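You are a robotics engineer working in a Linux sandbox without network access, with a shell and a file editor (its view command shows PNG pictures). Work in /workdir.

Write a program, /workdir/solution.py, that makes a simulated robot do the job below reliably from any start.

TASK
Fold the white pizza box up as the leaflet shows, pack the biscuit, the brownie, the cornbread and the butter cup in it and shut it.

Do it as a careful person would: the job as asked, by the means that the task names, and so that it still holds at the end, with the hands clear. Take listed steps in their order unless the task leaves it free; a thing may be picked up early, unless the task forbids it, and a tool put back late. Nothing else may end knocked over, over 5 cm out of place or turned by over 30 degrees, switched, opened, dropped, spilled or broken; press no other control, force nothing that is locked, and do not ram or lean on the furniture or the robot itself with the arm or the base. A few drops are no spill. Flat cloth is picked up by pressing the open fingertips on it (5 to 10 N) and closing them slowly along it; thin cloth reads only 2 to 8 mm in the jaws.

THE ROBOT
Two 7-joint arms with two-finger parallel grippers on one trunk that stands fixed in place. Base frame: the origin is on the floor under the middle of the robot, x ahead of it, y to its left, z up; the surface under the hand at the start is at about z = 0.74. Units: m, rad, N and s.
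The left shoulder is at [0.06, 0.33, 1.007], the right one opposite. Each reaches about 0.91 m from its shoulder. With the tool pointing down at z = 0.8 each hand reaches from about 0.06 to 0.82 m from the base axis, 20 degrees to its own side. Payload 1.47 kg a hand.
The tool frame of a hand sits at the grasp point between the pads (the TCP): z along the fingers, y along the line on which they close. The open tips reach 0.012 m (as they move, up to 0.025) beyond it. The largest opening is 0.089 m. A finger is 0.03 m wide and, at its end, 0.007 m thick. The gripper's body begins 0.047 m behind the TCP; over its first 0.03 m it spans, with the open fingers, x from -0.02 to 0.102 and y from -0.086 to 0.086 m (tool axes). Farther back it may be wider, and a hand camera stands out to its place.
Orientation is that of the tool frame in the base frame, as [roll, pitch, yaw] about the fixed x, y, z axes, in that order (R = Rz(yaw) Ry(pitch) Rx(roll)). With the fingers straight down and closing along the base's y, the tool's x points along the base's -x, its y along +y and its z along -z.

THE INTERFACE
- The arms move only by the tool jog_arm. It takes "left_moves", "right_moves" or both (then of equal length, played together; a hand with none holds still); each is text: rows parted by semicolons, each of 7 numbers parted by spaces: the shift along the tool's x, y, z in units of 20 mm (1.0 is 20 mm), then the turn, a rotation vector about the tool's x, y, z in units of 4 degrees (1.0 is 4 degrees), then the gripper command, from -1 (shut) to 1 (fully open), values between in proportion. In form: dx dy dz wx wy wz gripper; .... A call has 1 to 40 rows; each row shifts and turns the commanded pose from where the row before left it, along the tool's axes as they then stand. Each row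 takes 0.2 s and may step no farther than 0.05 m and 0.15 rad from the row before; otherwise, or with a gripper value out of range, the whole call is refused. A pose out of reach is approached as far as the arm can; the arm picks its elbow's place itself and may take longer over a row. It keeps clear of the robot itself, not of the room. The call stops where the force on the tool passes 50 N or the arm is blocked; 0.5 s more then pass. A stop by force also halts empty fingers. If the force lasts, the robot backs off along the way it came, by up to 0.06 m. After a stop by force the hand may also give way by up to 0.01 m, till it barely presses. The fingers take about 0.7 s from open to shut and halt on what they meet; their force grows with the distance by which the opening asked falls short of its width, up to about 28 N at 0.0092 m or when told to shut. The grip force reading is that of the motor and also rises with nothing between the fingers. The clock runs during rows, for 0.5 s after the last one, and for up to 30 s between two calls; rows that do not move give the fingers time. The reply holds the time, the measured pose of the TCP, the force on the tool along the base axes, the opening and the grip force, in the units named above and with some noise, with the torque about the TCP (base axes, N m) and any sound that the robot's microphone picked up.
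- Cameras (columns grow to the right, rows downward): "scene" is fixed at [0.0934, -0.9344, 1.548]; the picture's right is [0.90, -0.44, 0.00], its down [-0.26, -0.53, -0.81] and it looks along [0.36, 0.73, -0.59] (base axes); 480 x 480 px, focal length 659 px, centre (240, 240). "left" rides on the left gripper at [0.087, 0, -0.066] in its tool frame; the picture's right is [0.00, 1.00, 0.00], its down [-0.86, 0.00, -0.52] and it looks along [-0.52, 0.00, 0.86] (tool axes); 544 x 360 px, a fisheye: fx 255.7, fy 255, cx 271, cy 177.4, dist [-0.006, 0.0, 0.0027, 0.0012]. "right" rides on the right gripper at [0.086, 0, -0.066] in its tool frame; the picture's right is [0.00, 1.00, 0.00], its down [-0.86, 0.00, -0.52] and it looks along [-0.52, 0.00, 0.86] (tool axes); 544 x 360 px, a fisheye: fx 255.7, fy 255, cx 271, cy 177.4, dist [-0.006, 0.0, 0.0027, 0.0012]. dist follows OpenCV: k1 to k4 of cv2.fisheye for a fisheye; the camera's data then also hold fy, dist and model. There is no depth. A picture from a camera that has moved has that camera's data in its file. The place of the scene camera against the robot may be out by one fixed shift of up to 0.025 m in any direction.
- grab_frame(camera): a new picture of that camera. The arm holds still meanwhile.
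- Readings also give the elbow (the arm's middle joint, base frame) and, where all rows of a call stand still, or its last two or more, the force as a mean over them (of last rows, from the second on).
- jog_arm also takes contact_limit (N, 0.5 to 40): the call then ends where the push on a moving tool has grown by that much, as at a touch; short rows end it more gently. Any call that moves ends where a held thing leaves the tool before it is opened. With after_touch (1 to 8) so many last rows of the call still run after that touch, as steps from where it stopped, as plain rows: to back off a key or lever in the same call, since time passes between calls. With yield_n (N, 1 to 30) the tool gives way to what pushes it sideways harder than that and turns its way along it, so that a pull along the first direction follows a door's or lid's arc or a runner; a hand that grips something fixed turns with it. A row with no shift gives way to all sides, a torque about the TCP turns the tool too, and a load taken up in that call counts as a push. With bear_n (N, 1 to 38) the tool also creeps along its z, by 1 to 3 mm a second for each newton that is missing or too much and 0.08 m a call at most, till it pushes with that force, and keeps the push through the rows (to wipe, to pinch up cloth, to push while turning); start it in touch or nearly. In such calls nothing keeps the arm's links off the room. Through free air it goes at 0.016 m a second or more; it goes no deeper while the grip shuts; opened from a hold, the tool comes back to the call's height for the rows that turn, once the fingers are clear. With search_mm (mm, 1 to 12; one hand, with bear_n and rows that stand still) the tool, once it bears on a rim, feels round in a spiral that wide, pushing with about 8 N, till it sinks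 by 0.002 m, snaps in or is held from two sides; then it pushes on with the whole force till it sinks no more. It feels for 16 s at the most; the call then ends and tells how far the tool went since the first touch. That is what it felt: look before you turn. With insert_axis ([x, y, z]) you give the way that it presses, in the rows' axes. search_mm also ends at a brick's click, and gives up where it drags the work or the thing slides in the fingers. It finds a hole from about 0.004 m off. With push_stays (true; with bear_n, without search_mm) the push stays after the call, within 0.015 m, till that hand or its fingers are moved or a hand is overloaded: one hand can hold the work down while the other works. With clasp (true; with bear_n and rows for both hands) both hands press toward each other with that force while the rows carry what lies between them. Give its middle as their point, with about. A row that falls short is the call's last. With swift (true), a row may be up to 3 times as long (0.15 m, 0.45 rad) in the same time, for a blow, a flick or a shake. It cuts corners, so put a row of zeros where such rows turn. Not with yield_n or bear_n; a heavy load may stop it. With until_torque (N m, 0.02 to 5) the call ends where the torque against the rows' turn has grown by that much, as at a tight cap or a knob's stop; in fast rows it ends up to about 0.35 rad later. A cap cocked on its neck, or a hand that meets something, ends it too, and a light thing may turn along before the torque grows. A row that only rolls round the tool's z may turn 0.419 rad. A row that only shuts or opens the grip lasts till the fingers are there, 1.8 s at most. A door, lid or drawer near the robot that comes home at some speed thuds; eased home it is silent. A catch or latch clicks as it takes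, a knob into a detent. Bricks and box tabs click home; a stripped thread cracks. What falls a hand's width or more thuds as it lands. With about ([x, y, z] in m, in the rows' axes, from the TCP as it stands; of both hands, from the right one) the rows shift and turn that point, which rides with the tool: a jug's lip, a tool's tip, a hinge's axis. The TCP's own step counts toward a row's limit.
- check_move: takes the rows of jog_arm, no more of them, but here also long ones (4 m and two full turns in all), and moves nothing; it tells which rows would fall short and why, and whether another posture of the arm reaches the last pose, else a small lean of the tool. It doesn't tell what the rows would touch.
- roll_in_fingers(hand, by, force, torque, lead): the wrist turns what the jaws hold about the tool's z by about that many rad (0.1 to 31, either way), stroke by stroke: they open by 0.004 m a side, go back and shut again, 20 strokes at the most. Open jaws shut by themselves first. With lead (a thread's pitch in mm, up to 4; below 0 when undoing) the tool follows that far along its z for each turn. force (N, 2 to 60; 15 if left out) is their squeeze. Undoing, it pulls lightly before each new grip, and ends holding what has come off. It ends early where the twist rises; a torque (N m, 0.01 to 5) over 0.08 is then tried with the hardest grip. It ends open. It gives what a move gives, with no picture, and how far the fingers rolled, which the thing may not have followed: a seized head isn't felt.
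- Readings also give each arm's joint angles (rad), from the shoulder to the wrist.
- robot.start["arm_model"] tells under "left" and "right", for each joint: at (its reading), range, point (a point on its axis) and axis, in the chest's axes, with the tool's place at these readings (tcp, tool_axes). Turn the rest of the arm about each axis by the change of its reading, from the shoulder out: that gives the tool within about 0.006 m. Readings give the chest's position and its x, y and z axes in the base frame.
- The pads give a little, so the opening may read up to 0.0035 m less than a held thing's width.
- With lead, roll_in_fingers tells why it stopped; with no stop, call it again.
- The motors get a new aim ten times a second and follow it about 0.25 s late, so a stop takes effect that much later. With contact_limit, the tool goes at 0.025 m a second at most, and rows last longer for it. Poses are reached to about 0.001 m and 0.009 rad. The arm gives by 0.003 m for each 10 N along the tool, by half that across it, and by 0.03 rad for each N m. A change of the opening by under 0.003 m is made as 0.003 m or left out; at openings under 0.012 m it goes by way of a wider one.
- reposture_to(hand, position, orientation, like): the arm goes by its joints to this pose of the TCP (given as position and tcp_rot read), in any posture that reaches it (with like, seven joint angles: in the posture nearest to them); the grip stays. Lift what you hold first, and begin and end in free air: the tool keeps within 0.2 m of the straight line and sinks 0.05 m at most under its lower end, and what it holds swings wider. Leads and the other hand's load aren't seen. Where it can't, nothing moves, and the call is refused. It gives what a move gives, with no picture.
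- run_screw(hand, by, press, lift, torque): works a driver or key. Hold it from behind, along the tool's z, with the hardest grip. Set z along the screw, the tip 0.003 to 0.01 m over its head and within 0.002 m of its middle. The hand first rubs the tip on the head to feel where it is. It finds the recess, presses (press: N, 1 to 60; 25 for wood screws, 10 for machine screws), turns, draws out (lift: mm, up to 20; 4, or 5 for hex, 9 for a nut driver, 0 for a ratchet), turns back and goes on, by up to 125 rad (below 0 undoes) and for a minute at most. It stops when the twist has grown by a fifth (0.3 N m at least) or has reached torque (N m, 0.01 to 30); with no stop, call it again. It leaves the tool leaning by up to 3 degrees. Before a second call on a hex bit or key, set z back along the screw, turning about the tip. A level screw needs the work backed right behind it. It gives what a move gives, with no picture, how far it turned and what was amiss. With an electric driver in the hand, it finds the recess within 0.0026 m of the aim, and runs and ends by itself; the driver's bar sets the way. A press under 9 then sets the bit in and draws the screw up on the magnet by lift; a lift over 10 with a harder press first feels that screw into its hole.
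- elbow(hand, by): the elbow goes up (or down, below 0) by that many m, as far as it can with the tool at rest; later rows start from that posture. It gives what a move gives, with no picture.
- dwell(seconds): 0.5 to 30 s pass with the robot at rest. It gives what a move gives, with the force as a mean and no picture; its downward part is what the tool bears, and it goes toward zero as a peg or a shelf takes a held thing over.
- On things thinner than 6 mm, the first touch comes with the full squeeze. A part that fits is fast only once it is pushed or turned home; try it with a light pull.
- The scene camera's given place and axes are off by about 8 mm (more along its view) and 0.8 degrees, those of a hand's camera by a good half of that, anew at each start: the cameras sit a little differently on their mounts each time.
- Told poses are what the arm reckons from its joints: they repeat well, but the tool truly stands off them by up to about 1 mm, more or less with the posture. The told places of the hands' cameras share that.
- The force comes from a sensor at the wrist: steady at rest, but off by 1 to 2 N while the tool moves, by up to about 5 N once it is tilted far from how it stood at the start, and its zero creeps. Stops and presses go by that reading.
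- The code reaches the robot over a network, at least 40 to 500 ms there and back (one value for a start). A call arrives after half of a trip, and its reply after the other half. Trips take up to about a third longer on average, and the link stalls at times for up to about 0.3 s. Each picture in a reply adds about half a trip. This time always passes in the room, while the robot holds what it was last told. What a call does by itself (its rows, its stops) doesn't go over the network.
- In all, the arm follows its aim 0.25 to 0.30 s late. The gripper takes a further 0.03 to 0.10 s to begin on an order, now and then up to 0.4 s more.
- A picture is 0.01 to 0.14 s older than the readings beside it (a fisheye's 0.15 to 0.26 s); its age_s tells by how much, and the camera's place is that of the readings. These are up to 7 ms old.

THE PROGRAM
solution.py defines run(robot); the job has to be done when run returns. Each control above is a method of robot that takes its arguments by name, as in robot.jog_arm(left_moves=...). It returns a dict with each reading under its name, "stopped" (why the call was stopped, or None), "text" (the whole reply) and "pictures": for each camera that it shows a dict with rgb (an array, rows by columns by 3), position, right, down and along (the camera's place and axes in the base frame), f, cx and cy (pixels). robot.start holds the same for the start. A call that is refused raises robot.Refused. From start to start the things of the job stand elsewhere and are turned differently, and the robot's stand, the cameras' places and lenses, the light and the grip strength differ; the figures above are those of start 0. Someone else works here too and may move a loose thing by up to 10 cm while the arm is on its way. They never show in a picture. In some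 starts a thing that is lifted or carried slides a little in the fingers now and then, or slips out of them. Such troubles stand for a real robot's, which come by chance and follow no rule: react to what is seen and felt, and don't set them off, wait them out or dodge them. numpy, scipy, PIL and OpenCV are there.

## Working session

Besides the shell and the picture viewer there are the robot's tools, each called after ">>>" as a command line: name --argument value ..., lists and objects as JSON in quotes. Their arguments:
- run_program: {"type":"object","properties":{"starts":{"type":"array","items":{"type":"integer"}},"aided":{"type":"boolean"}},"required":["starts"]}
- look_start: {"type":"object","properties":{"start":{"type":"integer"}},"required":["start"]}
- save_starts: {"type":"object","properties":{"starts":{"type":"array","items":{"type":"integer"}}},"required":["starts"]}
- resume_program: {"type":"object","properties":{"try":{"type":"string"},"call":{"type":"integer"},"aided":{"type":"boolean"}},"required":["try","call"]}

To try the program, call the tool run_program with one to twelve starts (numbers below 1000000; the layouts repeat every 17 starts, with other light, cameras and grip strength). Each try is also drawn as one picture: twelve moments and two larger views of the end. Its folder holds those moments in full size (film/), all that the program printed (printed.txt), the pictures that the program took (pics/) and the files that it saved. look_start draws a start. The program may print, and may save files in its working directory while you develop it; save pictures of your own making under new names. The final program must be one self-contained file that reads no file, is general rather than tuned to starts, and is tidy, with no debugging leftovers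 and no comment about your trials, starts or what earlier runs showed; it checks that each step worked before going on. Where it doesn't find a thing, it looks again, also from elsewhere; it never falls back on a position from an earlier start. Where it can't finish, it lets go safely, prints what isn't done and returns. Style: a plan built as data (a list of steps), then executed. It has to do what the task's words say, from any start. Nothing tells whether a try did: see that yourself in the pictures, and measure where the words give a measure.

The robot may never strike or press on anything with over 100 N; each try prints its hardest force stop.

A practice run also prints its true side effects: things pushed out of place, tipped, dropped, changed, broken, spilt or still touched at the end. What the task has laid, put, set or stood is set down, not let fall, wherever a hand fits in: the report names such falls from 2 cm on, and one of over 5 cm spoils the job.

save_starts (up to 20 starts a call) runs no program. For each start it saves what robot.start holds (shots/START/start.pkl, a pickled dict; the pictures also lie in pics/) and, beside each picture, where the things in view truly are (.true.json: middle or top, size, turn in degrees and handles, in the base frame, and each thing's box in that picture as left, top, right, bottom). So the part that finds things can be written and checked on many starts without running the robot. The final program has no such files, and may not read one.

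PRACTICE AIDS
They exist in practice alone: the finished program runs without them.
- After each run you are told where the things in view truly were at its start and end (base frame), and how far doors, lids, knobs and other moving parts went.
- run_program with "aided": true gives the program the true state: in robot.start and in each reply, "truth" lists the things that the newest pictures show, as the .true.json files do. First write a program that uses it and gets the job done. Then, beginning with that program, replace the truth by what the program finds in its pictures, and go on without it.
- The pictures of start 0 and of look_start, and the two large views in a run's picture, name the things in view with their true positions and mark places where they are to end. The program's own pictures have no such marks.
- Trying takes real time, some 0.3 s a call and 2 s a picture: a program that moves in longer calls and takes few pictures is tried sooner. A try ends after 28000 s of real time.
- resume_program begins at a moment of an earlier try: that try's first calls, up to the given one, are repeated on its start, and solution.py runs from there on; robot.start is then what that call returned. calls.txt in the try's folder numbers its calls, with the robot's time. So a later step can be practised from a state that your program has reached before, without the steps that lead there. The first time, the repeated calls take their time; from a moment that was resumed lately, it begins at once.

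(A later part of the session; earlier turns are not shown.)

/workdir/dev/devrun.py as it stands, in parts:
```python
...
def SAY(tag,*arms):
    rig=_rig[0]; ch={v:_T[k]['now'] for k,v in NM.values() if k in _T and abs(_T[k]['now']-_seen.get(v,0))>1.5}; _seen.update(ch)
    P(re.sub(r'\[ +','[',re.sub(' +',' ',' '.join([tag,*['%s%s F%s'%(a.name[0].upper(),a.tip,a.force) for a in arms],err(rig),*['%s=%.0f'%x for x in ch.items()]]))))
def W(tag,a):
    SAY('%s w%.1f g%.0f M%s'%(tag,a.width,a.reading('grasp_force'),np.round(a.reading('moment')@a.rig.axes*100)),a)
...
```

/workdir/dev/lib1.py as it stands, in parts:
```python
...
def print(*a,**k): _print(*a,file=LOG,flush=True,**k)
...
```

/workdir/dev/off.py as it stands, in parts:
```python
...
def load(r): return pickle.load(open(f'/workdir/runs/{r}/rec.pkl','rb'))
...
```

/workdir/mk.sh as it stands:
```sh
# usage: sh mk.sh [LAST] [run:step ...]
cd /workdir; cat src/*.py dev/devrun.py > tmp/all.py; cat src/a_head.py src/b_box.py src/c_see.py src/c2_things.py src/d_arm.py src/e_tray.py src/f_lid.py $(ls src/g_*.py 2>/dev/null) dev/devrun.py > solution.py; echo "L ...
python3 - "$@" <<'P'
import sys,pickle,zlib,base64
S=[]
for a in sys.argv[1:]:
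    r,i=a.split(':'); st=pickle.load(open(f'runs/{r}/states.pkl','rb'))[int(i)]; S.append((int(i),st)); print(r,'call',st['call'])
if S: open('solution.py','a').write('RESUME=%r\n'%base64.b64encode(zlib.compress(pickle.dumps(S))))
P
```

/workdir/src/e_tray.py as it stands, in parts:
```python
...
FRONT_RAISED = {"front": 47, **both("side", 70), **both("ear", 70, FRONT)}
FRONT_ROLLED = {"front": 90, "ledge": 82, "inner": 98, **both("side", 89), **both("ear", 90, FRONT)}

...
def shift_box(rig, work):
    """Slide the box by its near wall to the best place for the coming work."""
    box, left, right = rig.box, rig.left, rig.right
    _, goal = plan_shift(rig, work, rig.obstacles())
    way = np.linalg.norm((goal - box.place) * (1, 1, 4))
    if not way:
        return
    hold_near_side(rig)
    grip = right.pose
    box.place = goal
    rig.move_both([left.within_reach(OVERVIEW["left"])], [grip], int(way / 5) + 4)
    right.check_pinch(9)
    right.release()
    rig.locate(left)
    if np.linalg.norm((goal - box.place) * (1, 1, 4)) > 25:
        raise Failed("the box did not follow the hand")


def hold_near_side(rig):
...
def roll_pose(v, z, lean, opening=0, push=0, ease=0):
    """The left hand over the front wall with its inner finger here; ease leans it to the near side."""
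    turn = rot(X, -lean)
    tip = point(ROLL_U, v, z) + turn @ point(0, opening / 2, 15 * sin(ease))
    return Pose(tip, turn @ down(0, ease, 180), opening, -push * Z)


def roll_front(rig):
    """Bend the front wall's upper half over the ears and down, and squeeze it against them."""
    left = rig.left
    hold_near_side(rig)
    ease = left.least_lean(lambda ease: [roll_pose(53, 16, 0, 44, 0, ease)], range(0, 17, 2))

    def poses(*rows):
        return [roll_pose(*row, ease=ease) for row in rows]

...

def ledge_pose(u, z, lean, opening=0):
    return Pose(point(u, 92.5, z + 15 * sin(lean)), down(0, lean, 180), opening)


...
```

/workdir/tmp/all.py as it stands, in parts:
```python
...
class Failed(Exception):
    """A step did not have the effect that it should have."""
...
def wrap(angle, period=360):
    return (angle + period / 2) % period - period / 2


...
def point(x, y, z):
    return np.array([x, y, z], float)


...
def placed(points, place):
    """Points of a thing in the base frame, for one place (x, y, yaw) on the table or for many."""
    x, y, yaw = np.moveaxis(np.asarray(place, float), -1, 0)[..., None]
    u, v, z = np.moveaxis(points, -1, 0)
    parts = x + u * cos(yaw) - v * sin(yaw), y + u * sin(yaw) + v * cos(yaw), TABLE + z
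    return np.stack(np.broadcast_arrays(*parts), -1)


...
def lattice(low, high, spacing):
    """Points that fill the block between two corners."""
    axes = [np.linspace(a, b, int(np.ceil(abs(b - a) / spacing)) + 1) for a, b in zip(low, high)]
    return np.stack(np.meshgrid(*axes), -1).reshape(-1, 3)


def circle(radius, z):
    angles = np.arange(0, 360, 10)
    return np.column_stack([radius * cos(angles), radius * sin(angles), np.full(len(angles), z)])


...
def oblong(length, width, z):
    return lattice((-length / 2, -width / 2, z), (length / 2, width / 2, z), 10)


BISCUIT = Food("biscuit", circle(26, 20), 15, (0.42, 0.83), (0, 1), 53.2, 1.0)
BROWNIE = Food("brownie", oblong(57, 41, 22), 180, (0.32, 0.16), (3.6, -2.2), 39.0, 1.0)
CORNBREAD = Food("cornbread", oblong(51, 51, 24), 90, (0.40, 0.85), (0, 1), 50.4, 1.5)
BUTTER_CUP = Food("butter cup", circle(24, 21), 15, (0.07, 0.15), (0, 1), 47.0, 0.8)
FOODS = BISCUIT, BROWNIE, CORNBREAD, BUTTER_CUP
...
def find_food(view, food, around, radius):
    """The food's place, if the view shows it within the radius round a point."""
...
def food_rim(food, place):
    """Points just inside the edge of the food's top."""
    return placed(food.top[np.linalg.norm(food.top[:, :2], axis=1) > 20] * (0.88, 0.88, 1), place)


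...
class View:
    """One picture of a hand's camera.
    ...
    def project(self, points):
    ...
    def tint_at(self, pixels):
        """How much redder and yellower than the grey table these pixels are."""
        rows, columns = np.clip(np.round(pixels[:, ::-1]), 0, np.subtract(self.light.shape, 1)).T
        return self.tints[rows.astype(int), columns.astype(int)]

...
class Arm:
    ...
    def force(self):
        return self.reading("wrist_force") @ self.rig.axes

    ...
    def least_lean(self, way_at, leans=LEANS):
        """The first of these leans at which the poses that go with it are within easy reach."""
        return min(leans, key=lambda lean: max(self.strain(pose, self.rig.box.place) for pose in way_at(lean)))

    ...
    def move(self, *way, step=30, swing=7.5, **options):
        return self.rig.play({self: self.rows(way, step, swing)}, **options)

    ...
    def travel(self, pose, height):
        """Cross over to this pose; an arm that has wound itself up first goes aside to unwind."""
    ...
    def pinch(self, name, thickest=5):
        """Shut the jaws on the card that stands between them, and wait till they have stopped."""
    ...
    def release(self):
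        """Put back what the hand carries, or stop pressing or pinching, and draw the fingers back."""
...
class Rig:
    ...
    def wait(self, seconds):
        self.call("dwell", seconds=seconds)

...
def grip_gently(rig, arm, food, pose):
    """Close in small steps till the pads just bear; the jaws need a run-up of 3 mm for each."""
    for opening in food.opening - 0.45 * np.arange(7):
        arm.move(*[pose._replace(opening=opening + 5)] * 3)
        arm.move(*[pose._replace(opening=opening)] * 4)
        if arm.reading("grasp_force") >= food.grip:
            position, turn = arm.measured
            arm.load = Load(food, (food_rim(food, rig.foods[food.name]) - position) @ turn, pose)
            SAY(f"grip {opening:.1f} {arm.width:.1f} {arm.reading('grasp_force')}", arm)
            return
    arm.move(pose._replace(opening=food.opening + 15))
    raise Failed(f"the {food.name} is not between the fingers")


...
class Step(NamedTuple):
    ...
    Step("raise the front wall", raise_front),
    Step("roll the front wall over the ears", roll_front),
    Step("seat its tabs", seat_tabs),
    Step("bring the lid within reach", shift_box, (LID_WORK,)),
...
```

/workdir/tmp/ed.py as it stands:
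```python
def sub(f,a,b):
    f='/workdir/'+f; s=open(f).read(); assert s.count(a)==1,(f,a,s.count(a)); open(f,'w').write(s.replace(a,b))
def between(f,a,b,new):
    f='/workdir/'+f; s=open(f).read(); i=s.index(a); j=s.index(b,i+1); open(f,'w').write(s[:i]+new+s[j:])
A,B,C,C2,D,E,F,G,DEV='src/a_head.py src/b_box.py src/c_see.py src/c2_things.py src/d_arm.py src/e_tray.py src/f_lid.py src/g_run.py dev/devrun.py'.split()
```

>>> resume_program --try "056_start27" --call 150 --aided true

```text
start 27: the program ran to its end; ended at 431 s after 37 calls; force stops 0; side effects: pie box right side is still touched; picture: runs/057_start27/film.png
truly, at the start (base frame, m): white pizza box middle [0.62, -0.101, 0.741], turned -178.0 degrees; biscuit middle [0.494, 0.133, 0.752], turned 109.0 degrees; white pizza box inside top [0.62, -0.103, 0.743], turned -178.0 degrees; brownie middle [0.57, 0.14, 0.751], turned -98.0 degrees; cornbread middle [0.708, 0.151, 0.752], turned -53.0 degrees; butter cup middle [0.812, 0.116, 0.75], turned 121.0 degrees; white pizza box right side middle [0.504, -0.105, 0.741], turned to 0.0 degrees (shut 90.0, open 0.0); white pizza box right back ear middle [0.508, -0.226, 0.741], turned to 0.0 degrees (shut 90.0, open 0.0); white pizza box right front ear middle [0.5, 0.017, 0.741], turned to -0.0 degrees (shut 90.0, open 0.0); white pizza box back wall middle [0.624, -0.222, 0.741], turned to -0.0 degrees (shut 90.0, open 0.0); white pizza box right lid wing middle [0.522, -0.344, 0.741], turned to 0.0 degrees (shut 90.0, open 0.0); white pizza box front wall middle [0.615, 0.019, 0.741], turned to -0.0 degrees (shut 90.0, open 0.0); white pizza box lid middle [0.628, -0.337, 0.741], turned to 0.0 degrees (shut 90.0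, open 0.0); white pizza box wall top middle [0.614, 0.047, 0.741], turned to -0.0 degrees (shut 90.0, open 0.0); white pizza box inner wall middle [0.613, 0.074, 0.741], turned to 0.0 degrees (shut 90.0, open 0.0); white pizza box left side middle [0.735, -0.097, 0.741], turned to 0.0 degrees (shut 90.0, open 0.0)
truly, at the end (base frame, m): white pizza box middle [0.569, -0.135, 0.742], turned 174.0 degrees; biscuit middle [0.494, 0.133, 0.752], turned 109.0 degrees; white pizza box inside top [0.569, -0.136, 0.743], turned 174.0 degrees; brownie middle [0.57, 0.14, 0.751], turned -98.0 degrees; cornbread middle [0.708, 0.151, 0.752], turned -53.0 degrees; butter cup middle [0.812, 0.116, 0.75], turned 121.0 degrees; white pizza box wall top middle [0.579, -0.042, 0.79], turned to 80.7 degrees (shut 90.0, open 0.0); white pizza box right side middle [0.478, -0.125, 0.766], turned to 89.6 degrees (shut 90.0, open 0.0); white pizza box right back ear middle [0.496, -0.221, 0.766], turned to 90.1 degrees (shut 90.0, open 0.0); white pizza box inner wall middle [0.578, -0.045, 0.767], turned to 98.3 degrees (shut 90.0, open 0.0); white pizza box front wall middle [0.579, -0.038, 0.766], turned to 89.5 degrees (shut 90.0, open 0.0); white pizza box left front ear middle [0.641, -0.048, 0.766], turned to 89.6 degrees (shut 90.0, open 0.0); white pizza box right front ear middle [0.517, -0.035, 0.766], turned to 89.6 degrees (shut 90.0, open 0.0); white pizza box back wall middle [0.557, -0.255, 0.742], turned to -0.0 degrees (shut 90.0, open 0.0); white pizza box left side middle [0.661, -0.144, 0.766], turned to 88.7 degrees (shut 90.0, open 0.0); white pizza box left back ear middle [0.625, -0.235, 0.766], turned to 86.5 degrees (shut 90.0, open 0.0)
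truly, parts that move: white pizza box right side turns from 90 (shut) to 0 (open) degrees: 0 at the start, 0 to 136.7 on the way, 89.6 at the end; white pizza box right back ear turns from 90 (shut) to 0 (open) degrees: 0 at the start, -4.5 to 159.9 on the way, 90.1 at the end; white pizza box right front ear turns from 90 (shut) to 0 (open) degrees: -0 at the start, -4.6 to 112.7 on the way, 89.6 at the end; white pizza box back wall turns from 90 (shut) to 0 (open) degrees: -0 at the start, -1 to -0 on the way, -0 at the end; white pizza box right lid wing turns from 90 (shut) to 0 (open) degrees: 0 at the start, 0 to 0 on the way, 0 at the end; white pizza box front wall turns from 90 (shut) to 0 (open) degrees: -0 at the start, -0 to 90.7 on the way, 89.5 at the end; white pizza box lid turns from 90 (shut) to 0 (open) degrees: 0 at the start, 0 to 0 on the way, -0 at the end; white pizza box wall top turns from 90 (shut) to 0 (open) degrees: -0 at the start, -0 to 97.4 on the way, 80.7 at the end
```

```bash
cd /workdir; cat runs/057*/log.txt | cut -c1-170 | head -40
```

```text
#10 roll the front wall over the ears call 150 t=357 -11,34,14,81 -34,45,1,17
 loc 0.84 1 e[-0.5 -0.4 0.4] ns=70 fs=70 nfe=70 ffe=70 nbe=90 fbe=87 fw=47
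pinch 2.8 R[-89.1 -35.7 15.1] F[0.9 -0.5 2.8] e[3.6 -1. -0.6] ns=89 nfe=86 fw=43
level ease 0 L[10.5 64.8 51.2] F[-0.4 1.4 6.3] e[3.8 -3. -0.6] fs=89 nfe=90 ffe=107 fw=91 wt=82 iw=10
b L[9. 77.8 25.8] F[0.2 -0.8 4.4] e[2.7 -2.1 -0.6] ffe=90 wt=97 iw=20
   !! LT4
down w34.9 g1 M[-8. -6. -3.] L[8.3 79.7 20.4] F[-1.8 -2.2 3.5] e[2.6 -1.1 -0.6] iw=37
down w25.2 g2 M[-0. -10. -6.] L[9.6 84.5 15.5] F[-2.2 -1.9 3.8] e[2.6 -1.1 -0.6] iw=57
down w26.0 g3 M[1. -7. -5.] L[11.6 84.4 8.7] F[-1.1 -1.3 6. ] e[2.6 -1.1 -0.6] iw=61
shut w22.0 g18 M[-35. 5. 9.] L[10.7 88.8 9.2] F[-0.8 -4.4 5.6] e[2.4 0.9 0.4] fw=89 wt=88 iw=75
wait w19.6 g16 M[-19. -4. 7.] L[10.8 89.8 9.1] F[-3.1 -2.2 7. ] e[2.4 0.9 0.4] wt=81 iw=85
lean 3 w13.6 g18 M[8. -20. 4.] L[11.2 92. 8.7] F[-3.2 -0.6 7.6] e[2.4 0.9 0.4] wt=71 iw=104
lean 0 w12.7 g16 M[-6. -6. 3.] L[10.8 92. 8.6] F[-1.8 -0.9 5.9] e[2.5 -0.1 0.4] iw=105
lean 6 w11.6 g21 M[93. -7. 8.] L[11.1 92.3 7.9] F[0.9 -3.8 4.7] e[2.5 -0.1 0.4] iw=108
lean 0 w9.2 g17 M[5. 14. -4.] L[11. 93.2 7.7] F[-1. -0.6 4.9] e[2.5 -0.1 0.4] wt=77 iw=103
pinch 9.2 L[10.8 93.1 7.5] F[-1. -1.6 3. ] e[2.6 -1.1 0.4]
#11 seat its tabs call 180 t=422 19,24,-19,41 -53,64,-26,-55
   !! heard: click, click
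seat L[9.1 91.8 51.6] F[3.4 -2.8 14.3] e[2.7 -2.1 -0.6] wt=81 iw=98
END e[3.7 -2. -0.6]
last e[2.7 -2.1 -0.6]
```

```bash
cd /workdir && python3 - <<'P'
exec(open('tmp/ed.py').read())
between(E,'def roll_front(rig):','def ledge_pose(','''def roll_way(left, *rows):
    ease = left.least_lean(lambda ease: [roll_pose(53, 16, 0, 44, 0, ease)], range(0, 17, 2))
    return [roll_pose(*row, ease=ease) for row in rows]


def bend_front(rig):
    """Bend the front wall's upper half level over the ears, ending with the jaws open above it."""
    left = rig.left
    hold_near_side(rig)
    if "ledge" in rig.box.folds:
        left.travel(*roll_way(left, (150, 72, 45, 44)), 110)
        left.move(*roll_way(left, (120, 66, 45, 44), (105, 62, 45, 44), (85, 64, 42, 44), (72, 66, 35, 44, 2)),
                  step=6)
        return
    left.travel(*roll_way(left, (190, 100, 15)), 110)
    left.move(*roll_way(left, (190, 52, 15), (165, 55, 15), (145, 66, 15), (120, 78, 15), (97, 84, 15),
                        (82, 78, 20, 0, 3), (70, 68, 22, 0, 4), (64, 58, 22, 0, 5)), step=10)
    left.move(*roll_way(left, (64, 50, 15, 0, 5)), step=4)
    rig.box.folds.update(FRONT_BENT)
    rig.wait(3)
    SAY("level", left)
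    left.move(*roll_way(left, (66, 62, 20), (73, 72, 20)), step=6)
    left.move(*roll_way(left, *[(73, 72, 20, opening) for opening in (14, 24, 34, 44)]))


def roll_front(rig):
    """One finger backs the front wall; the other leads the inner wall down and against the ears.

    The tabs drag on the floor at the end, so the shut jaws rock to lift them along.
    """
    left = rig.left
    W("open", left)
    left.move(*roll_way(left, (67, 66, 25, 44, 2), (62, 56, 25, 44, 3), (59, 44, 22, 44, 5), (56, 34, 18, 44, 5)),
              step=3)
    W("b", left)
    if left.force[2] > 15:
        raise Failed("the inner wall jams on an ear")
    for row in (64, 24, 10, 34, 4), (73, 13, 0, 24, 3), (93, 7, 0):
        left.move(*roll_way(left, row, row, row), step=4)
        W("down", left)
    for lean in 4, 6, 6, 8, 8, 8:
        if left.width < 11:
            break
        left.move(*roll_way(left, *[(93, 8, lean)] * 5, *[(93, 8, 0)] * 3), swing=2)
        W(f"lean {lean}", left)
    left.pinch("rolled wall", 13)
    rig.box.folds.update(FRONT_ROLLED)
    left.release()


''')
sub(E,'FRONT_ROLLED =','FRONT_BENT = {"front": 37, "ledge": 50, "inner": 15}\nFRONT_ROLLED =')
sub(G,'''    Step("roll the front wall over the ears", roll_front),
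''','''    Step("bend it over the ears", bend_front),
    Step("roll it down inside", roll_front, steps_back=1),
''')
sub(E,'[grip], int(way / 5) + 4)','[grip], int(way / 5) + 14)')
P
sed -n '/^#12 /,/^#13 /p' runs/056_start30/log.txt | cut -c1-200;sed -n '/^#19 /,/^#20 /p' runs/056_start28/log.txt | cut -c1-200; grep -h "^grip" runs/056*/log.txt | cut -d' ' -f2-4 | sort | tr '\n' ';'; grep -h "^held" runs/056*/log.txt | cut -d' ' -f2-3 | sort | uniq -c | tr '\n' ';'
```

```text
#12 bring the lid within reach call 182 t=453 24,26,-22,44 -2,12,40,-110
shift [5.1 3.5 1.6] e[0.2 2.9 0.6]
FAIL jog_arm was refused: row 1 steps farther than a row can; nothing moved [('shift_box', 1135), ('move_both', 839), ('play', 820), ('call', 807)]
at L[7. 87. 69.6] F[-0.2 -0.3 -0.3] R[-97. -35.6 14.6] F[0.8 -0.9 0. ] e[-4.5 -1. -1. ]
[array([ 24.,  52.,  26.,  66., -22.,  67.,  44.]), array([  -2.,   10.,   12.,  142.,   40.,   27., -110.])]
#12 bring the lid within reach call 193 t=476 -12,1,0,-11 -11,0,-0,-10
shift [0. 0. 0.] e[-4.5 -1. -1. ]
#13 raise the back wall and the lid call 193 t=476 -12,1,0,-11 -11,0,-0,-10
#19 pack the cornbread call 271 t=638 -51,33,14,-24 -104,115,44,2
carry left cost 17 [45.8 307.7 6.6] [42.3 36. 9.4] lean 10 e[-0.9 0.6 -0.3]
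unwound [-125.5 -42.3 115.3 -2.5 44.3 -10. -28.8] R[-126.7 -323.5 270. ] F[-0.4 0.1 0.2] e[-0.9 0.6 -0.3] fwg=57
  food [ 2.7 -0.9  1.3] 1.4 (array([ 44.6, 308.7,  12. ]), 0)
carry left cost 17 [50.6 307.2 6.6] [42.3 36. 9.4] lean 10 e[-0.9 0.6 -0.3]
  food [ 1.8 -1.7  0.5] 1.0 (array([ 44.6, 308.7,  12. ]), 0)
  food [ 2.1 -1.8  1.3] 0.9 (array([ 44.6, 308.7,  12. ]), 0)
  food [ 2.4 -2.6  0. ] 1.2 (array([ 44.6, 308.7,  12. ]), 0)
   !! LT4
grip 49.9 51.2 2.7 L[50.4 307.3 6.6] F[-0. -0.3 0.1] e[-0.9 0.6 -0.3]
   !! LT5
FAIL a move fell short: stopped in row 5 (left hand): the held thing left the tool; the commanded pose is now the measured one [('pack', 1513), ('carry', 1491), ('set_down', 750), ('travel', 686), ('c
at L[50.4 302.6 77.6] F[-0.1 -0. -0.4] R[-126.8 -323.6 270.2] F[-0.3 0.1 0.2] e[-0.9 0.6 -0.3]
[array([-17.,  45.,  38.,  86., -30.,  50.,  -0.]), array([-10., -20.,  -0., 126.,   0.,  74., -11.])]
#19 pack the cornbread call 298 t=684 -10,-0,-0,-11 -10,-0,-0,-11
carry left cost 17 [50.6 305.5 6.6] [42.3 36. 9.4] lean 10 e[-0.9 0.6 -0.3]
  food [ 1.8 -2.1 -0.5] 0.9 (array([ 48.9, 307.4,  12. ]), 0)
  food [ 1.6 -2.1 -0.3] 0.9 (array([ 48.9, 307.4,  12. ]), 0)
  food [ 2.  -2.2 -0.5] 1.2 (array([ 48.9, 307.4,  12. ]), 0)
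   !! LT4
grip 50.4 51.2 1.8 L[50.8 305.9 7.4] F[0.6 -0.4 1.2] e[-0.9 0.6 -0.3]
 loc 0.62 1 e[-0.9 0.6 -0.3]
held True 2.0 e[-0.9 0.6 -0.3]
  food [ 0.2 -0.  -0.1] 0.9 (array([40.7, 36.1, 15. ]), 0)
#20 pack the butter cup call 316 t=712 34,3,-8,29 -10,-0,-0,-11
39.0 39.5 2.1;39.0 39.6 1.0;39.0 39.6 1.1;39.0 39.6 1.2;39.0 39.6 1.5;39.0 39.6 1.6;39.0 39.6 1.7;39.0 39.7 1.3;39.0 40.0 1.4;46.5 47.3 1.5;46.5 47.5 2.0;46.5 47.5 2.3;46.5 47.6 1.9;46.5 47.6 2.2;46.5 47.6 2.3;46.5 47.7 2.4;47.0 47.5 1.3;47.0 47.7 1.0;49.9 51.2 2.7;50.4 51.1 1.6;50.4 51.1 1.8;50.4 51.1 3.1;50.4 51.2 1.8;50.4 51.2 2.6;50.4 51.3 2.8;50.4 51.6 1.6;50.4 51.7 1.9;50.4 53.1 5.6;51.9 52.9 2.4;52.3 52.7 1.0;52.8 53.1 1.6;52.8 53.5 1.8;52.8 54.1 2.7;53.2 53.2 1.1;53.2 53.9 1.5;53.2 54.0 1.8;53.2 54.0 2.1;      1 True 0.8;      1 True 0.9;      3 True 1.1;      3 True 1.2;      1 True 1.3;      3 True 1.4;      1 True 1.5;      3 True 1.6;      2 True 1.7;      2 True 1.8;      3 True 1.9;      3 True 2.0;      1 True 2.1;      3 True 2.2;      2 True 2.6;      1 True 2.7;      1 True 2.9;      1 True 3.6;      1 True 5.2;
```

```bash
cd /workdir && grep -B6 -A3 "^grip 50.4 53.1" runs/056*/log.txt | cut -c1-170; python3 - <<'P'
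import pickle,glob,json
L=pickle.load(open('dev/layouts.pkl','rb'))
for n in('biscuit','brownie','cornbread','butter cup'):
    print(n,{tuple(L[k][n]['size']) for k in L})
P
```

```text
runs/056_start18/log.txt-carry left cost 15 [162.7 320.9 4. ] [39. 36. 6.8] lean 0 e[-0.8 2.2 0.1]
runs/056_start18/log.txt-  food [ 3.8 -3.8  4.6] 0.9 (array([165.4, 320.5,  12. ]), 0)
runs/056_start18/log.txt-carry left cost 15 [169.1 316.7 4. ] [39. 36. 6.8] lean 0 e[-0.8 2.2 0.1]
runs/056_start18/log.txt-  food [ 2.1 -2.8  1.6] 1.0 (array([165.4, 320.5,  12. ]), 0)
runs/056_start18/log.txt-  food [ 3.5 -3.3  2.3] 1.0 (array([165.4, 320.5,  12. ]), 0)
runs/056_start18/log.txt-  food [ 2.5 -3.5  1.5] 0.9 (array([165.4, 320.5,  12. ]), 0)
runs/056_start18/log.txt:grip 50.4 53.1 5.6 L[168.5 316.6 4.3] F[0.4 -0.1 0. ] e[-0.8 2.2 0.1]
runs/056_start18/log.txt- loc 0.66 1 e[-0.8 2.2 0.1]
runs/056_start18/log.txt-held True 5.2 e[-0.8 2.2 0.1]
runs/056_start18/log.txt-  food [0.6 0.4 1. ] 0.8 (array([33.7, 36.6, 15. ]), 0)
biscuit {(0.054, 0.053, 0.024)}
brownie {(0.058, 0.042, 0.022)}
cornbread {(0.052, 0.052, 0.024)}
butter cup {(0.048, 0.048, 0.021)}
```

```bash
cd /workdir && cat > tmp/corn.py <<'P'
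import glob,json,sys,pickle
from PIL import Image
exec(''.join(open(f'/workdir/src/{n}.py').read() for n in('a_head','b_box','c_see','c2_things')))
DBG=[]
np.set_printoptions(precision=2,suppress=True)
ims=[]; keep=[]
ff=fit_food
def fit_food(view,food,contour,guess):
    r=ff(view,food,contour,guess); CS.append((r[0],contour,r[1])); return r
for d in sys.argv[1:]:
    d='runs/'+d; st=pickle.load(open(d+'/states.pkl','rb'))[1]; n=0
    for f in sorted(glob.glob(d+'/pics/*t.png'))[-32:-6]:
        p=json.load(open(f[:-3]+'json')); p['rgb']=np.array(Image.open(f).convert('RGB')); v=View(p,st['arms']['right' in f]['mount'],[]); CS=[]
        pl=find_food(v,CORNBREAD,v.eye,130)
        if pl is not None and n<4 and abs(v.project(point(*pl[:2],760))[0]-271)<25:
            n+=1; print(f,[(round(c[0],1),c[2]) for c in CS if c[0]<2]); c=v.project(point(*pl[:2],755)).astype(int)
            im=cv2.resize(p['rgb'],None,fx=2,fy=2)
            for q in min(CS,key=first)[1][::3]: im[2*q[1]:2*q[1]+2,2*q[0]:2*q[0]+2]=(0,255,0)
            for q in v.project(placed(CORNBREAD.top,pl)): cv2.circle(im,tuple((2*q).astype(int)),1,(0,0,255),-1)
            ims.append(np.pad(im,((200,200),(200,200),(0,0)))[2*c[1]+60:2*c[1]+340,2*c[0]+60:2*c[0]+340])
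while len(ims)%4: ims.append(ims[0]*0)
Image.fromarray(np.vstack([np.hstack(ims[i:i+4]) for i in range(0,len(ims),4)])).save('tmp/a.png')
P
python3 tmp/corn.py 056_start18 055_start21
```

```text
runs/056_start18/pics/338_left.png [(np.float64(0.9), array([653.76, 102.24,  36.6 ])), (np.float64(1.1), array([651.87, 103.  ,  33.68])), (np.float64(1.5), array([652.16, 102.55,  33.59]))]
runs/056_start18/pics/340_left.png [(np.float64(1.5), array([655.77, 102.1 ,  38.69])), (np.float64(1.0), array([652.11, 103.25,  33.56])), (np.float64(1.3), array([652.63, 102.66,  32.87]))]
runs/056_start18/pics/342_left.png [(np.float64(1.0), array([653.51, 102.74,  34.26])), (np.float64(1.2), array([652.38, 102.7 ,  33.34])), (np.float64(1.4), array([652.58, 102.45,  33.18]))]
runs/056_start18/pics/344_left.png [(np.float64(0.9), array([652.53, 102.52,  33.51])), (np.float64(1.1), array([651.95, 102.71,  32.21])), (np.float64(1.3), array([651.96, 102.68,  32.42]))]
runs/055_start21/pics/398_left.png [(np.float64(1.2), array([762.64,  53.58,  -7.35])), (np.float64(1.5), array([762.86,  53.56,  -7.18])), (np.float64(1.8), array([762.87,  53.45,  -7.11]))]
runs/055_start21/pics/400_left.png [(np.float64(1.1), array([762.56,  53.37,  -6.75])), (np.float64(1.3), array([762.75,  53.28,  81.9 ])), (np.float64(1.5), array([762.86,  53.25,  81.89])), (np.float64(1.8), array([763.24,  53.23,  82.06]))]
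runs/055_start21/pics/402_left.png [(np.float64(0.9), array([763.1 ,  53.5 ,  82.11])), (np.float64(1.2), array([763.2 ,  53.43,  82.13])), (np.float64(1.4), array([763.19,  53.36,  82.04])), (np.float64(1.8), array([763.27,  53.35,  81.89]))]
runs/055_start21/pics/404_left.png [(np.float64(1.2), array([763.31,  53.36,  81.76])), (np.float64(1.5), array([763.33,  53.26,  81.77])), (np.float64(1.8), array([763.09,  53.28,  82.08]))]
```

View /workdir/tmp/a.png

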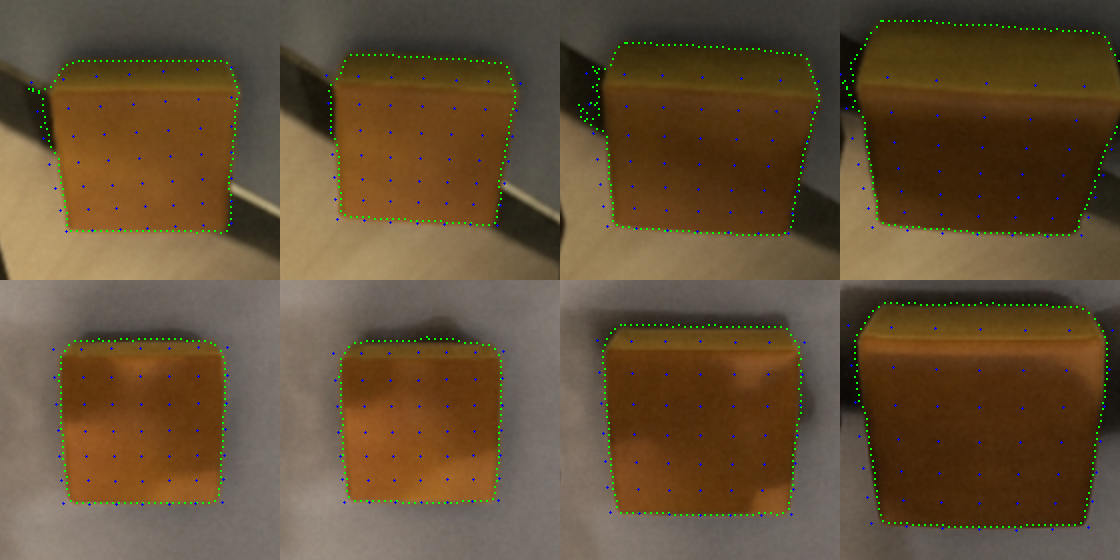

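```bash
cd /workdir && python3 - <<'P'
from PIL import Image
W=Image.new('RGB',(1024,480))
W.paste(Image.open('runs/056_start18/pics/338_left.png'),(0,0)); W.paste(Image.open('runs/056_start18/pics/000_scene.png').crop((60,60,300,300)).resize((480,480),Image.LANCZOS),(544,0)); W.save('tmp/a.png')
P
```

```text
(no output)
```

View /workdir/tmp/a.png

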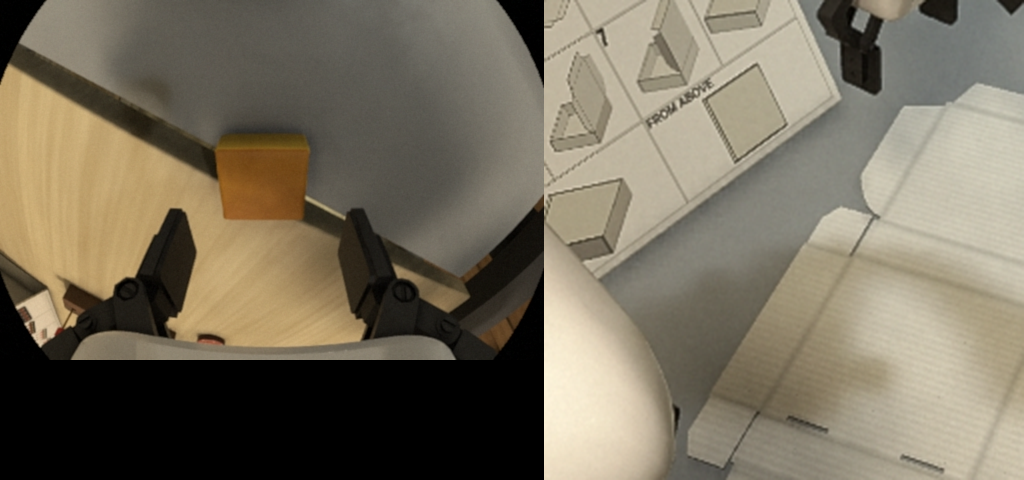

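```bash
cd /workdir && cat > tmp/corn2.py <<'P'
import glob,json,sys,pickle
from PIL import Image
exec(''.join(open(f'/workdir/src/{n}.py').read() for n in('a_head','b_box','c_see','c2_things')))
DBG=[]
np.set_printoptions(precision=2,suppress=True)
ff=fit_food
def fit_food(view,food,contour,guess):
    r=ff(view,food,contour,guess); CS.append((r[0],contour,r[1])); return r
data={f.name:[] for f in FOODS}
for d in sorted(glob.glob('runs/056*')):
    st=pickle.load(open(d+'/states.pkl','rb'))[1]
    for f in sorted(glob.glob(d+'/pics/*t.png'))[-34:-8]:
        p=json.load(open(f[:-3]+'json')); p['rgb']=np.array(Image.open(f).convert('RGB')); v=View(p,st['arms']['right' in f]['mount'],[])
        for food in FOODS[:3]:
            CS=[]; pl=find_food(v,food,st['foods'][food.name],20)
            if pl is not None and np.linalg.norm(pl[:2]-v.eye[:2])<130:
                c=min(CS,key=first); data[food.name].append((v,c[1],pl,c[0]))
D=circle(1,0)[:,:2].T
for food in FOODS[:3]:
    S=data[food.name]; S=[s for s in S if s[3]<np.percentile([s[3] for s in S],85)][:22]
    def res(x):
        out=[]
        for (v,c,pl,_),q in zip(S,x[4:].reshape(-1,3)):
            shape=np.vstack([food.top*[x[0],x[0],1],food.top*[x[1],x[1],x[3]],food.top*[x[2],x[2],0]])
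            out.append(((v.project(placed(shape,pl+q))@D).max(0)-(c@D).max(0))*np.linalg.norm(point(*pl[:2],758)-v.eye)/255)
        return np.concatenate(out)
    r=least_squares(res,np.r_[.95,1,1,.7,np.zeros(3*len(S))],loss='cauchy',f_scale=.5,max_nfev=15)
    print(food.name,len(S),r.x[:4],np.median([s[3] for s in S]),np.median(np.sqrt((r.fun.reshape(len(S),-1)**2).mean(1))))
P
python3 tmp/corn2.py
cat > tmp/board.py <<'P'
import glob,json,sys,pickle
from PIL import Image
from scipy.ndimage import binary_opening
exec(''.join(open(f'/workdir/src/{n}.py').read() for n in('a_head','b_box','c_see','c2_things')))
ims=[]
for d in sorted(glob.glob('runs/056*')+glob.glob('runs/055*')):
    st=pickle.load(open(d+'/states.pkl','rb'))[1]; r=pickle.load(open(d+'/rec.pkl','rb'))[0]
    v=View(r['pics'][7],r['mounts'][7],[])
    pts=placed(lattice((-350,150,18),(350,600,18),5),(*st['place'][:2],0)); px=v.project(pts).reshape(91,141,2).astype(np.float32)
    im=cv2.remap(np.asarray(v.picture['rgb']),px[...,0],px[...,1],1); t=v.tint_at(px.reshape(-1,2))[:,1].reshape(91,141)
    m=binary_opening(t>.22,np.ones((10,18))); im[m,2]=255
    ims.append(cv2.resize(im,None,fx=2,fy=2)); print(d[5:],'%.2f'%np.median(t[m]),[int(cKDTree(pts[m.ravel(),:2]).query(p[:2])[0]) for p in st['foods'].values()] if m.any() else '')
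Image.fromarray(np.vstack([np.hstack(ims[i:i+4]) for i in range(0,len(ims),4)])).save('tmp/a.png')
P
python3 tmp/board.py
```

```text
biscuit 22 [ 0.97  0.96 -0.34  1.04] 0.22100655970843858 0.2717693490686299
brownie 22 [ 0.95  0.99 -0.95  0.91] 0.5259045143458172 0.33257189823793415
cornbread 22 [0.94 0.92 0.7  0.19] 0.9837408328124226 0.4881400040399012
055_start19 nan 
055_start21 0.26 [86, 145, 314, 418]
055_start22 0.26 [63, 297, 464, 351]
055_start25 0.26 [329, 169, 389, 156]
055_start37 0.27 [140, 144, 358, 80]
056_start18 0.26 [83, 127, 259, 371]
056_start23 0.25 [187, 55, 145, 304]
056_start24 0.26 [120, 252, 344, 457]
056_start26 0.26 [115, 247, 335, 412]
056_start27 0.27 [98, 143, 261, 373]
056_start28 0.26 [246, 53, 333, 139]
056_start29 0.26 [93, 146, 255, 339]
056_start30 0.24 [110, 181, 266, 344]
056_start31 0.27 [79, 262, 156, 392]
056_start32 0.25 [148, 166, 224, 290]
056_start33 nan 
numpy/_core/fromnumeric.py:3860: RuntimeWarning: Mean of empty slice.
  return _methods._mean(a, axis=axis, dtype=dtype,
numpy/_core/_methods.py:144: RuntimeWarning: invalid value encountered in divide
  ret = ret.dtype.type(ret / rcount)
```

View /workdir/tmp/a.png

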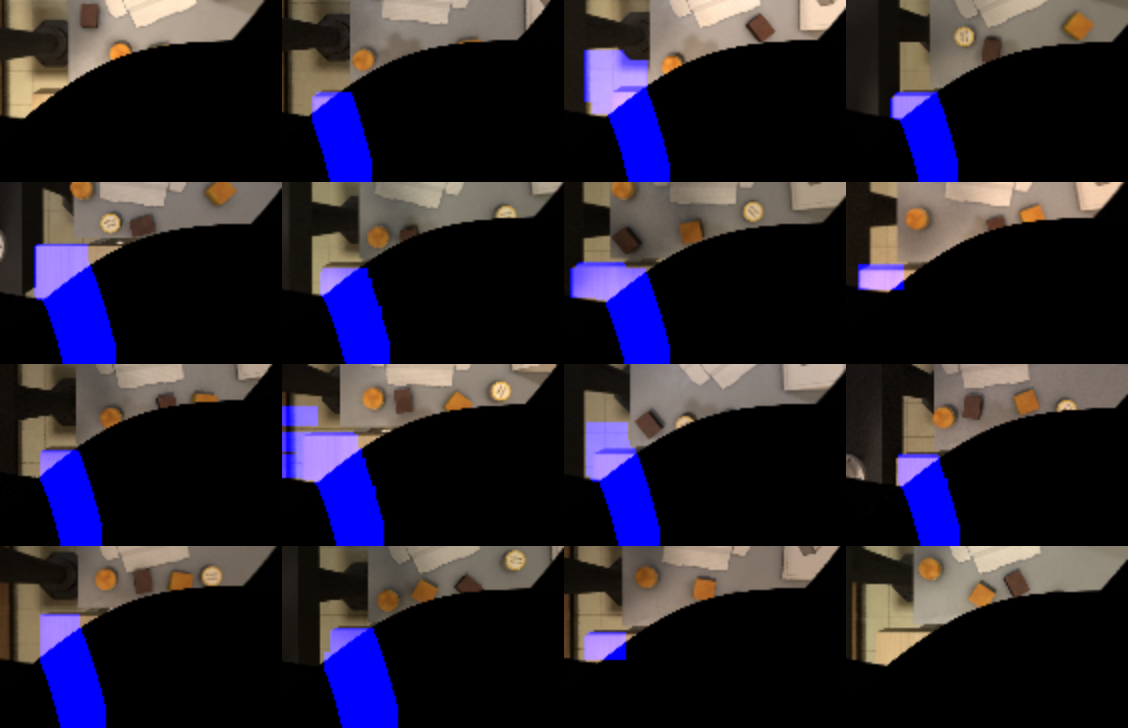

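```bash
cd /workdir && python3 - <<'P'
s=open('tmp/corn2.py').read().split("D=circle")[0].replace("data[food.name].append((v,c[1],pl,c[0]))","data[food.name].append((v,int(d.split('start')[1])%17))").replace('FOODS[:3]','FOODS[1:3]')
s+='''
LAY=pickle.load(open('dev/layouts.pkl','rb'))
for food,tops in((CORNBREAD,[(51,51,24),(49.5,49.5,24),(48,48,24)]),(BROWNIE,[(57,41,22),(55.5,40,22),(54,39,22)])):
    for t in tops:
        f2=food._replace(top=oblong(*t)); E=[]
        for v,n in data[food.name][::2]:
            T=LAY[n][food.name]; c=np.array(T['centre'])*1000; pl=find_food(v,f2,c,20)
            if pl is not None: E.append([np.linalg.norm(pl[:2]-c[:2]),abs(wrap(pl[2]-T['yaw'],food.period)),DBG[0][0]])
        print(food.name,t,len(E),np.median(E,0),np.percentile(E,85,axis=0),np.max(E,0))
'''
open('tmp/corn3.py','w').write(s)
P
python3 tmp/corn3.py
```

```text
cornbread (51, 51, 24) 23 [1.94 0.86 1.02] [4.29 2.06 1.2 ] [6.42 5.84 1.39]
cornbread (49.5, 49.5, 24) 23 [1.79 0.56 0.57] [3.17 1.33 0.68] [6.15 5.9  0.86]
cornbread (48, 48, 24) 23 [1.99 0.53 0.37] [3.27 1.26 0.53] [6.27 5.94 0.62]
brownie (57, 41, 22) 16 [0.58 0.4  0.55] [1.53 0.73 0.65] [2.2  1.02 0.75]
brownie (55.5, 40, 22) 16 [0.66 0.48 0.4 ] [1.48 0.57 0.47] [2.33 0.75 0.62]
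brownie (54, 39, 22) 16 [0.91 0.47 0.38] [1.67 0.58 0.42] [2.57 0.62 0.61]
```

```bash
cd /workdir && python3 - <<'P'
exec(open('tmp/ed.py').read())
sub(C2,'oblong(57, 41, 22), 180, (0.32, 0.16), (3.6, -2.2), 39.0, 1.0','oblong(55.5, 40, 22), 180, (0.32, 0.16), (3.6, -2.2), 39.4, 1.2')
sub(C2,'oblong(51, 51, 24), 90, (0.40, 0.85), (0, 1), 50.4','oblong(48.5, 48.5, 24), 90, (0.40, 0.85), (0, 1), 51.7')
sub(C2,'axis=1) > 20]','axis=1) > 19]')
sub(F,'0.45 * np.arange(7)','0.45 * np.arange(9)')
P
sh mk.sh 13 056_start27:10; cat > lr.sh <<'E'
cd /workdir; d=$(ls -d runs/* | tail -1); echo $d; sed -E 's/ (ns|fs|nfe|ffe|nbe|fbe)=[0-9]+//g' $d/log.txt | cut -c1-170 | head -${1:-50}
E
```

```text
056_start27 call 150
```

>>> resume_program --try "056_start27" --call 150 --aided true

```text
start 27: the program ran to its end; ended at 438 s after 36 calls; force stops 0; side effects: pie box right side is still touched; picture: runs/058_start27/film.png
truly, at the start (base frame, m): white pizza box middle [0.62, -0.101, 0.741], turned -178.0 degrees; biscuit middle [0.494, 0.133, 0.752], turned 109.0 degrees; white pizza box inside top [0.62, -0.103, 0.743], turned -178.0 degrees; brownie middle [0.57, 0.14, 0.751], turned -98.0 degrees; cornbread middle [0.708, 0.151, 0.752], turned -53.0 degrees; butter cup middle [0.812, 0.116, 0.75], turned 121.0 degrees; white pizza box right side middle [0.504, -0.105, 0.741], turned to 0.0 degrees (shut 90.0, open 0.0); white pizza box right back ear middle [0.508, -0.226, 0.741], turned to 0.0 degrees (shut 90.0, open 0.0); white pizza box right front ear middle [0.5, 0.017, 0.741], turned to -0.0 degrees (shut 90.0, open 0.0); white pizza box back wall middle [0.624, -0.222, 0.741], turned to -0.0 degrees (shut 90.0, open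 0.0); white pizza box right lid wing middle [0.522, -0.344, 0.741], turned to 0.0 degrees (shut 90.0, open 0.0); white pizza box front wall middle [0.615, 0.019, 0.741], turned to -0.0 degrees (shut 90.0, open 0.0); white pizza box lid middle [0.628, -0.337, 0.741], turned to 0.0 degrees (shut 90.0, open 0.0); white pizza box wall top middle [0.614, 0.047, 0.741], turned to -0.0 degrees (shut 90.0, open 0.0); white pizza box inner wall middle [0.613, 0.074, 0.741], turned to 0.0 degrees (shut 90.0, open 0.0); white pizza box left side middle [0.735, -0.097, 0.741], turned to 0.0 degrees (shut 90.0, open 0.0)
truly, at the end (base frame, m): white pizza box middle [0.567, -0.133, 0.742], turned 175.0 degrees; biscuit middle [0.494, 0.133, 0.752], turned 109.0 degrees; white pizza box inside top [0.567, -0.135, 0.743], turned 175.0 degrees; brownie middle [0.57, 0.14, 0.751], turned -98.0 degrees; cornbread middle [0.708, 0.151, 0.752], turned -53.0 degrees; butter cup middle [0.812, 0.116, 0.75], turned 121.0 degrees; white pizza box right side middle [0.476, -0.124, 0.766], turned to 89.7 degrees (shut 90.0, open 0.0); white pizza box wall top middle [0.576, -0.04, 0.79], turned to 81.8 degrees (shut 90.0, open 0.0); white pizza box right back ear middle [0.494, -0.22, 0.766], turned to 90.2 degrees (shut 90.0, open 0.0); white pizza box inner wall middle [0.575, -0.044, 0.767], turned to 97.3 degrees (shut 90.0, open 0.0); white pizza box front wall middle [0.576, -0.036, 0.766], turned to 89.5 degrees (shut 90.0, open 0.0); white pizza box left front ear middle [0.638, -0.046, 0.766], turned to 89.6 degrees (shut 90.0, open 0.0); white pizza box right front ear middle [0.514, -0.034, 0.766], turned to 89.6 degrees (shut 90.0, open 0.0); white pizza box back wall middle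 [0.556, -0.253, 0.742], turned to -0.3 degrees (shut 90.0, open 0.0); white pizza box left side middle [0.659, -0.142, 0.766], turned to 88.8 degrees (shut 90.0, open 0.0); white pizza box left back ear middle [0.623, -0.233, 0.766], turned to 86.5 degrees (shut 90.0, open 0.0)
truly, parts that move: white pizza box right side turns from 90 (shut) to 0 (open) degrees: 0 at the start, 0 to 90 on the way, 89.7 at the end; white pizza box right back ear turns from 90 (shut) to 0 (open) degrees: 0 at the start, 0 to 90.2 on the way, 90.2 at the end; white pizza box right front ear turns from 90 (shut) to 0 (open) degrees: -0 at the start, -0 to 90.2 on the way, 89.6 at the end; white pizza box back wall turns from 90 (shut) to 0 (open) degrees: -0 at the start, -0.4 to -0 on the way, -0.3 at the end; white pizza box right lid wing turns from 90 (shut) to 0 (open) degrees: 0 at the start, 0 to 0 on the way, 0 at the end; white pizza box front wall turns from 90 (shut) to 0 (open) degrees: -0 at the start, -0 to 90.6 on the way, 89.5 at the end; white pizza box lid turns from 90 (shut) to 0 (open) degrees: 0 at the start, 0 to 0 on the way, 0 at the end; white pizza box wall top turns from 90 (shut) to 0 (open) degrees: -0 at the start, -0 to 97.7 on the way, 81.8 at the end
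```

```bash
sh /workdir/lr.sh
```

```text
runs/058_start27
#10 bend it over the ears call 150 t=357 -11,34,14,81 -34,45,1,17
 loc 0.79 1 e[-0.1 -0.8 0.3] fw=47
pinch 2.8 R[-91.1 -35.1 15.2] F[-0.4 -0.4 3.6] e[0.9 -0.7 0.3] fw=43
level L[10.1 63.7 52.7] F[0.3 0. 5.9] e[2.1 -2.6 -0.7] fw=90 wt=79 iw=10
#11 roll it down inside call 165 t=394 -2,39,-10,28 -53,64,-26,-55
open w44.8 g0 M[-3. -1. -1.] L[10.4 94.2 65.9] F[-0.2 -0.2 1.2] e[1. -1.7 -0.7] fw=80 wt=61 iw=4
b w44.8 g2 M[-9. -11. 4.] L[8.8 78.1 27.1] F[-0.2 -0.1 4.2] e[1. -1.7 -0.7] fw=90 wt=98 iw=18
   !! LT4
down w34.9 g2 M[-2. -4. -2.] L[8.7 79.8 21.4] F[-2.3 -1.4 4.1] e[0.9 -0.7 -0.7] iw=35
down w24.4 g2 M[4. -10. 0.] L[10.3 85. 13.9] F[-1.2 -1.2 4.3] e[0.9 -0.7 -0.7] iw=58
down w22.4 g19 M[-25. 1. 14.] L[10.4 86.8 14.4] F[-4.7 -3.6 10.8] e[0.9 -0.7 -0.7] wt=95 iw=65
lean 4 w21.6 g18 M[-31. 1. 6.] L[10.4 87.9 14.2] F[-3.9 -3.1 9.3] e[0.8 0.3 -0.7] wt=92 iw=68
lean 6 w18.8 g18 M[-32. -2. -11.] L[10.7 89.3 14.2] F[-4.3 -0.9 9.8] e[0.8 0.3 -0.7] wt=83 iw=83
lean 6 w17.2 g15 M[-12. 5. -4.] L[10.8 90. 13.5] F[-2.7 -1.9 8.3] e[0.8 0.3 0.3] wt=78 iw=91
lean 8 w14.8 g21 M[-22. -17. 5.] L[10.6 90.9 12.5] F[-2.9 -0.7 7. ] e[0.9 -0.7 0.3] wt=73 iw=99
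lean 8 w9.2 g20 M[11. 24. -11.] L[11.1 93. 11.4] F[-3.4 0.7 7.2] e[0.9 -0.7 0.3] wt=78 iw=103
pinch 9.2 L[11.2 92.9 11.3] F[-3.4 -0.2 5.5] e[0.9 -0.7 -0.7]
#12 seat its tabs call 179 t=428 19,23,-18,40 -54,64,-26,-56
   !! heard: click, click
seat L[9.1 91.6 51.7] F[3.1 -2.2 14.6] e[0.9 -0.7 0.3] wt=82 iw=98
END e[0.9 -0.7 0.3]
last e[0.9 -0.7 0.3]
```

```bash
cd /workdir && python3 - <<'P'
exec(open('tmp/ed.py').read())
between(E,'    for row in (64, 24, 10, 34, 4)','    left.pinch("rolled wall"','''    for row in (64, 22, 8, 34, 4), (72, 10, -7, 28, 3), (72, 9, -7, 28), (94.5, 11, -7), (93, 11, 0):
        left.move(*roll_way(left, row, row, row), step=4, swing=3)
        W("down", left)
    for _ in range(6):
        if left.width < 11:
            break
        left.move(*roll_way(left, *[(93, 11, 7)] * 5, *[(93, 11, 0)] * 3), swing=2)
        W("rock", left)
''')
P
sh mk.sh 13 056_start27:10
```

```text
056_start27 call 150
```

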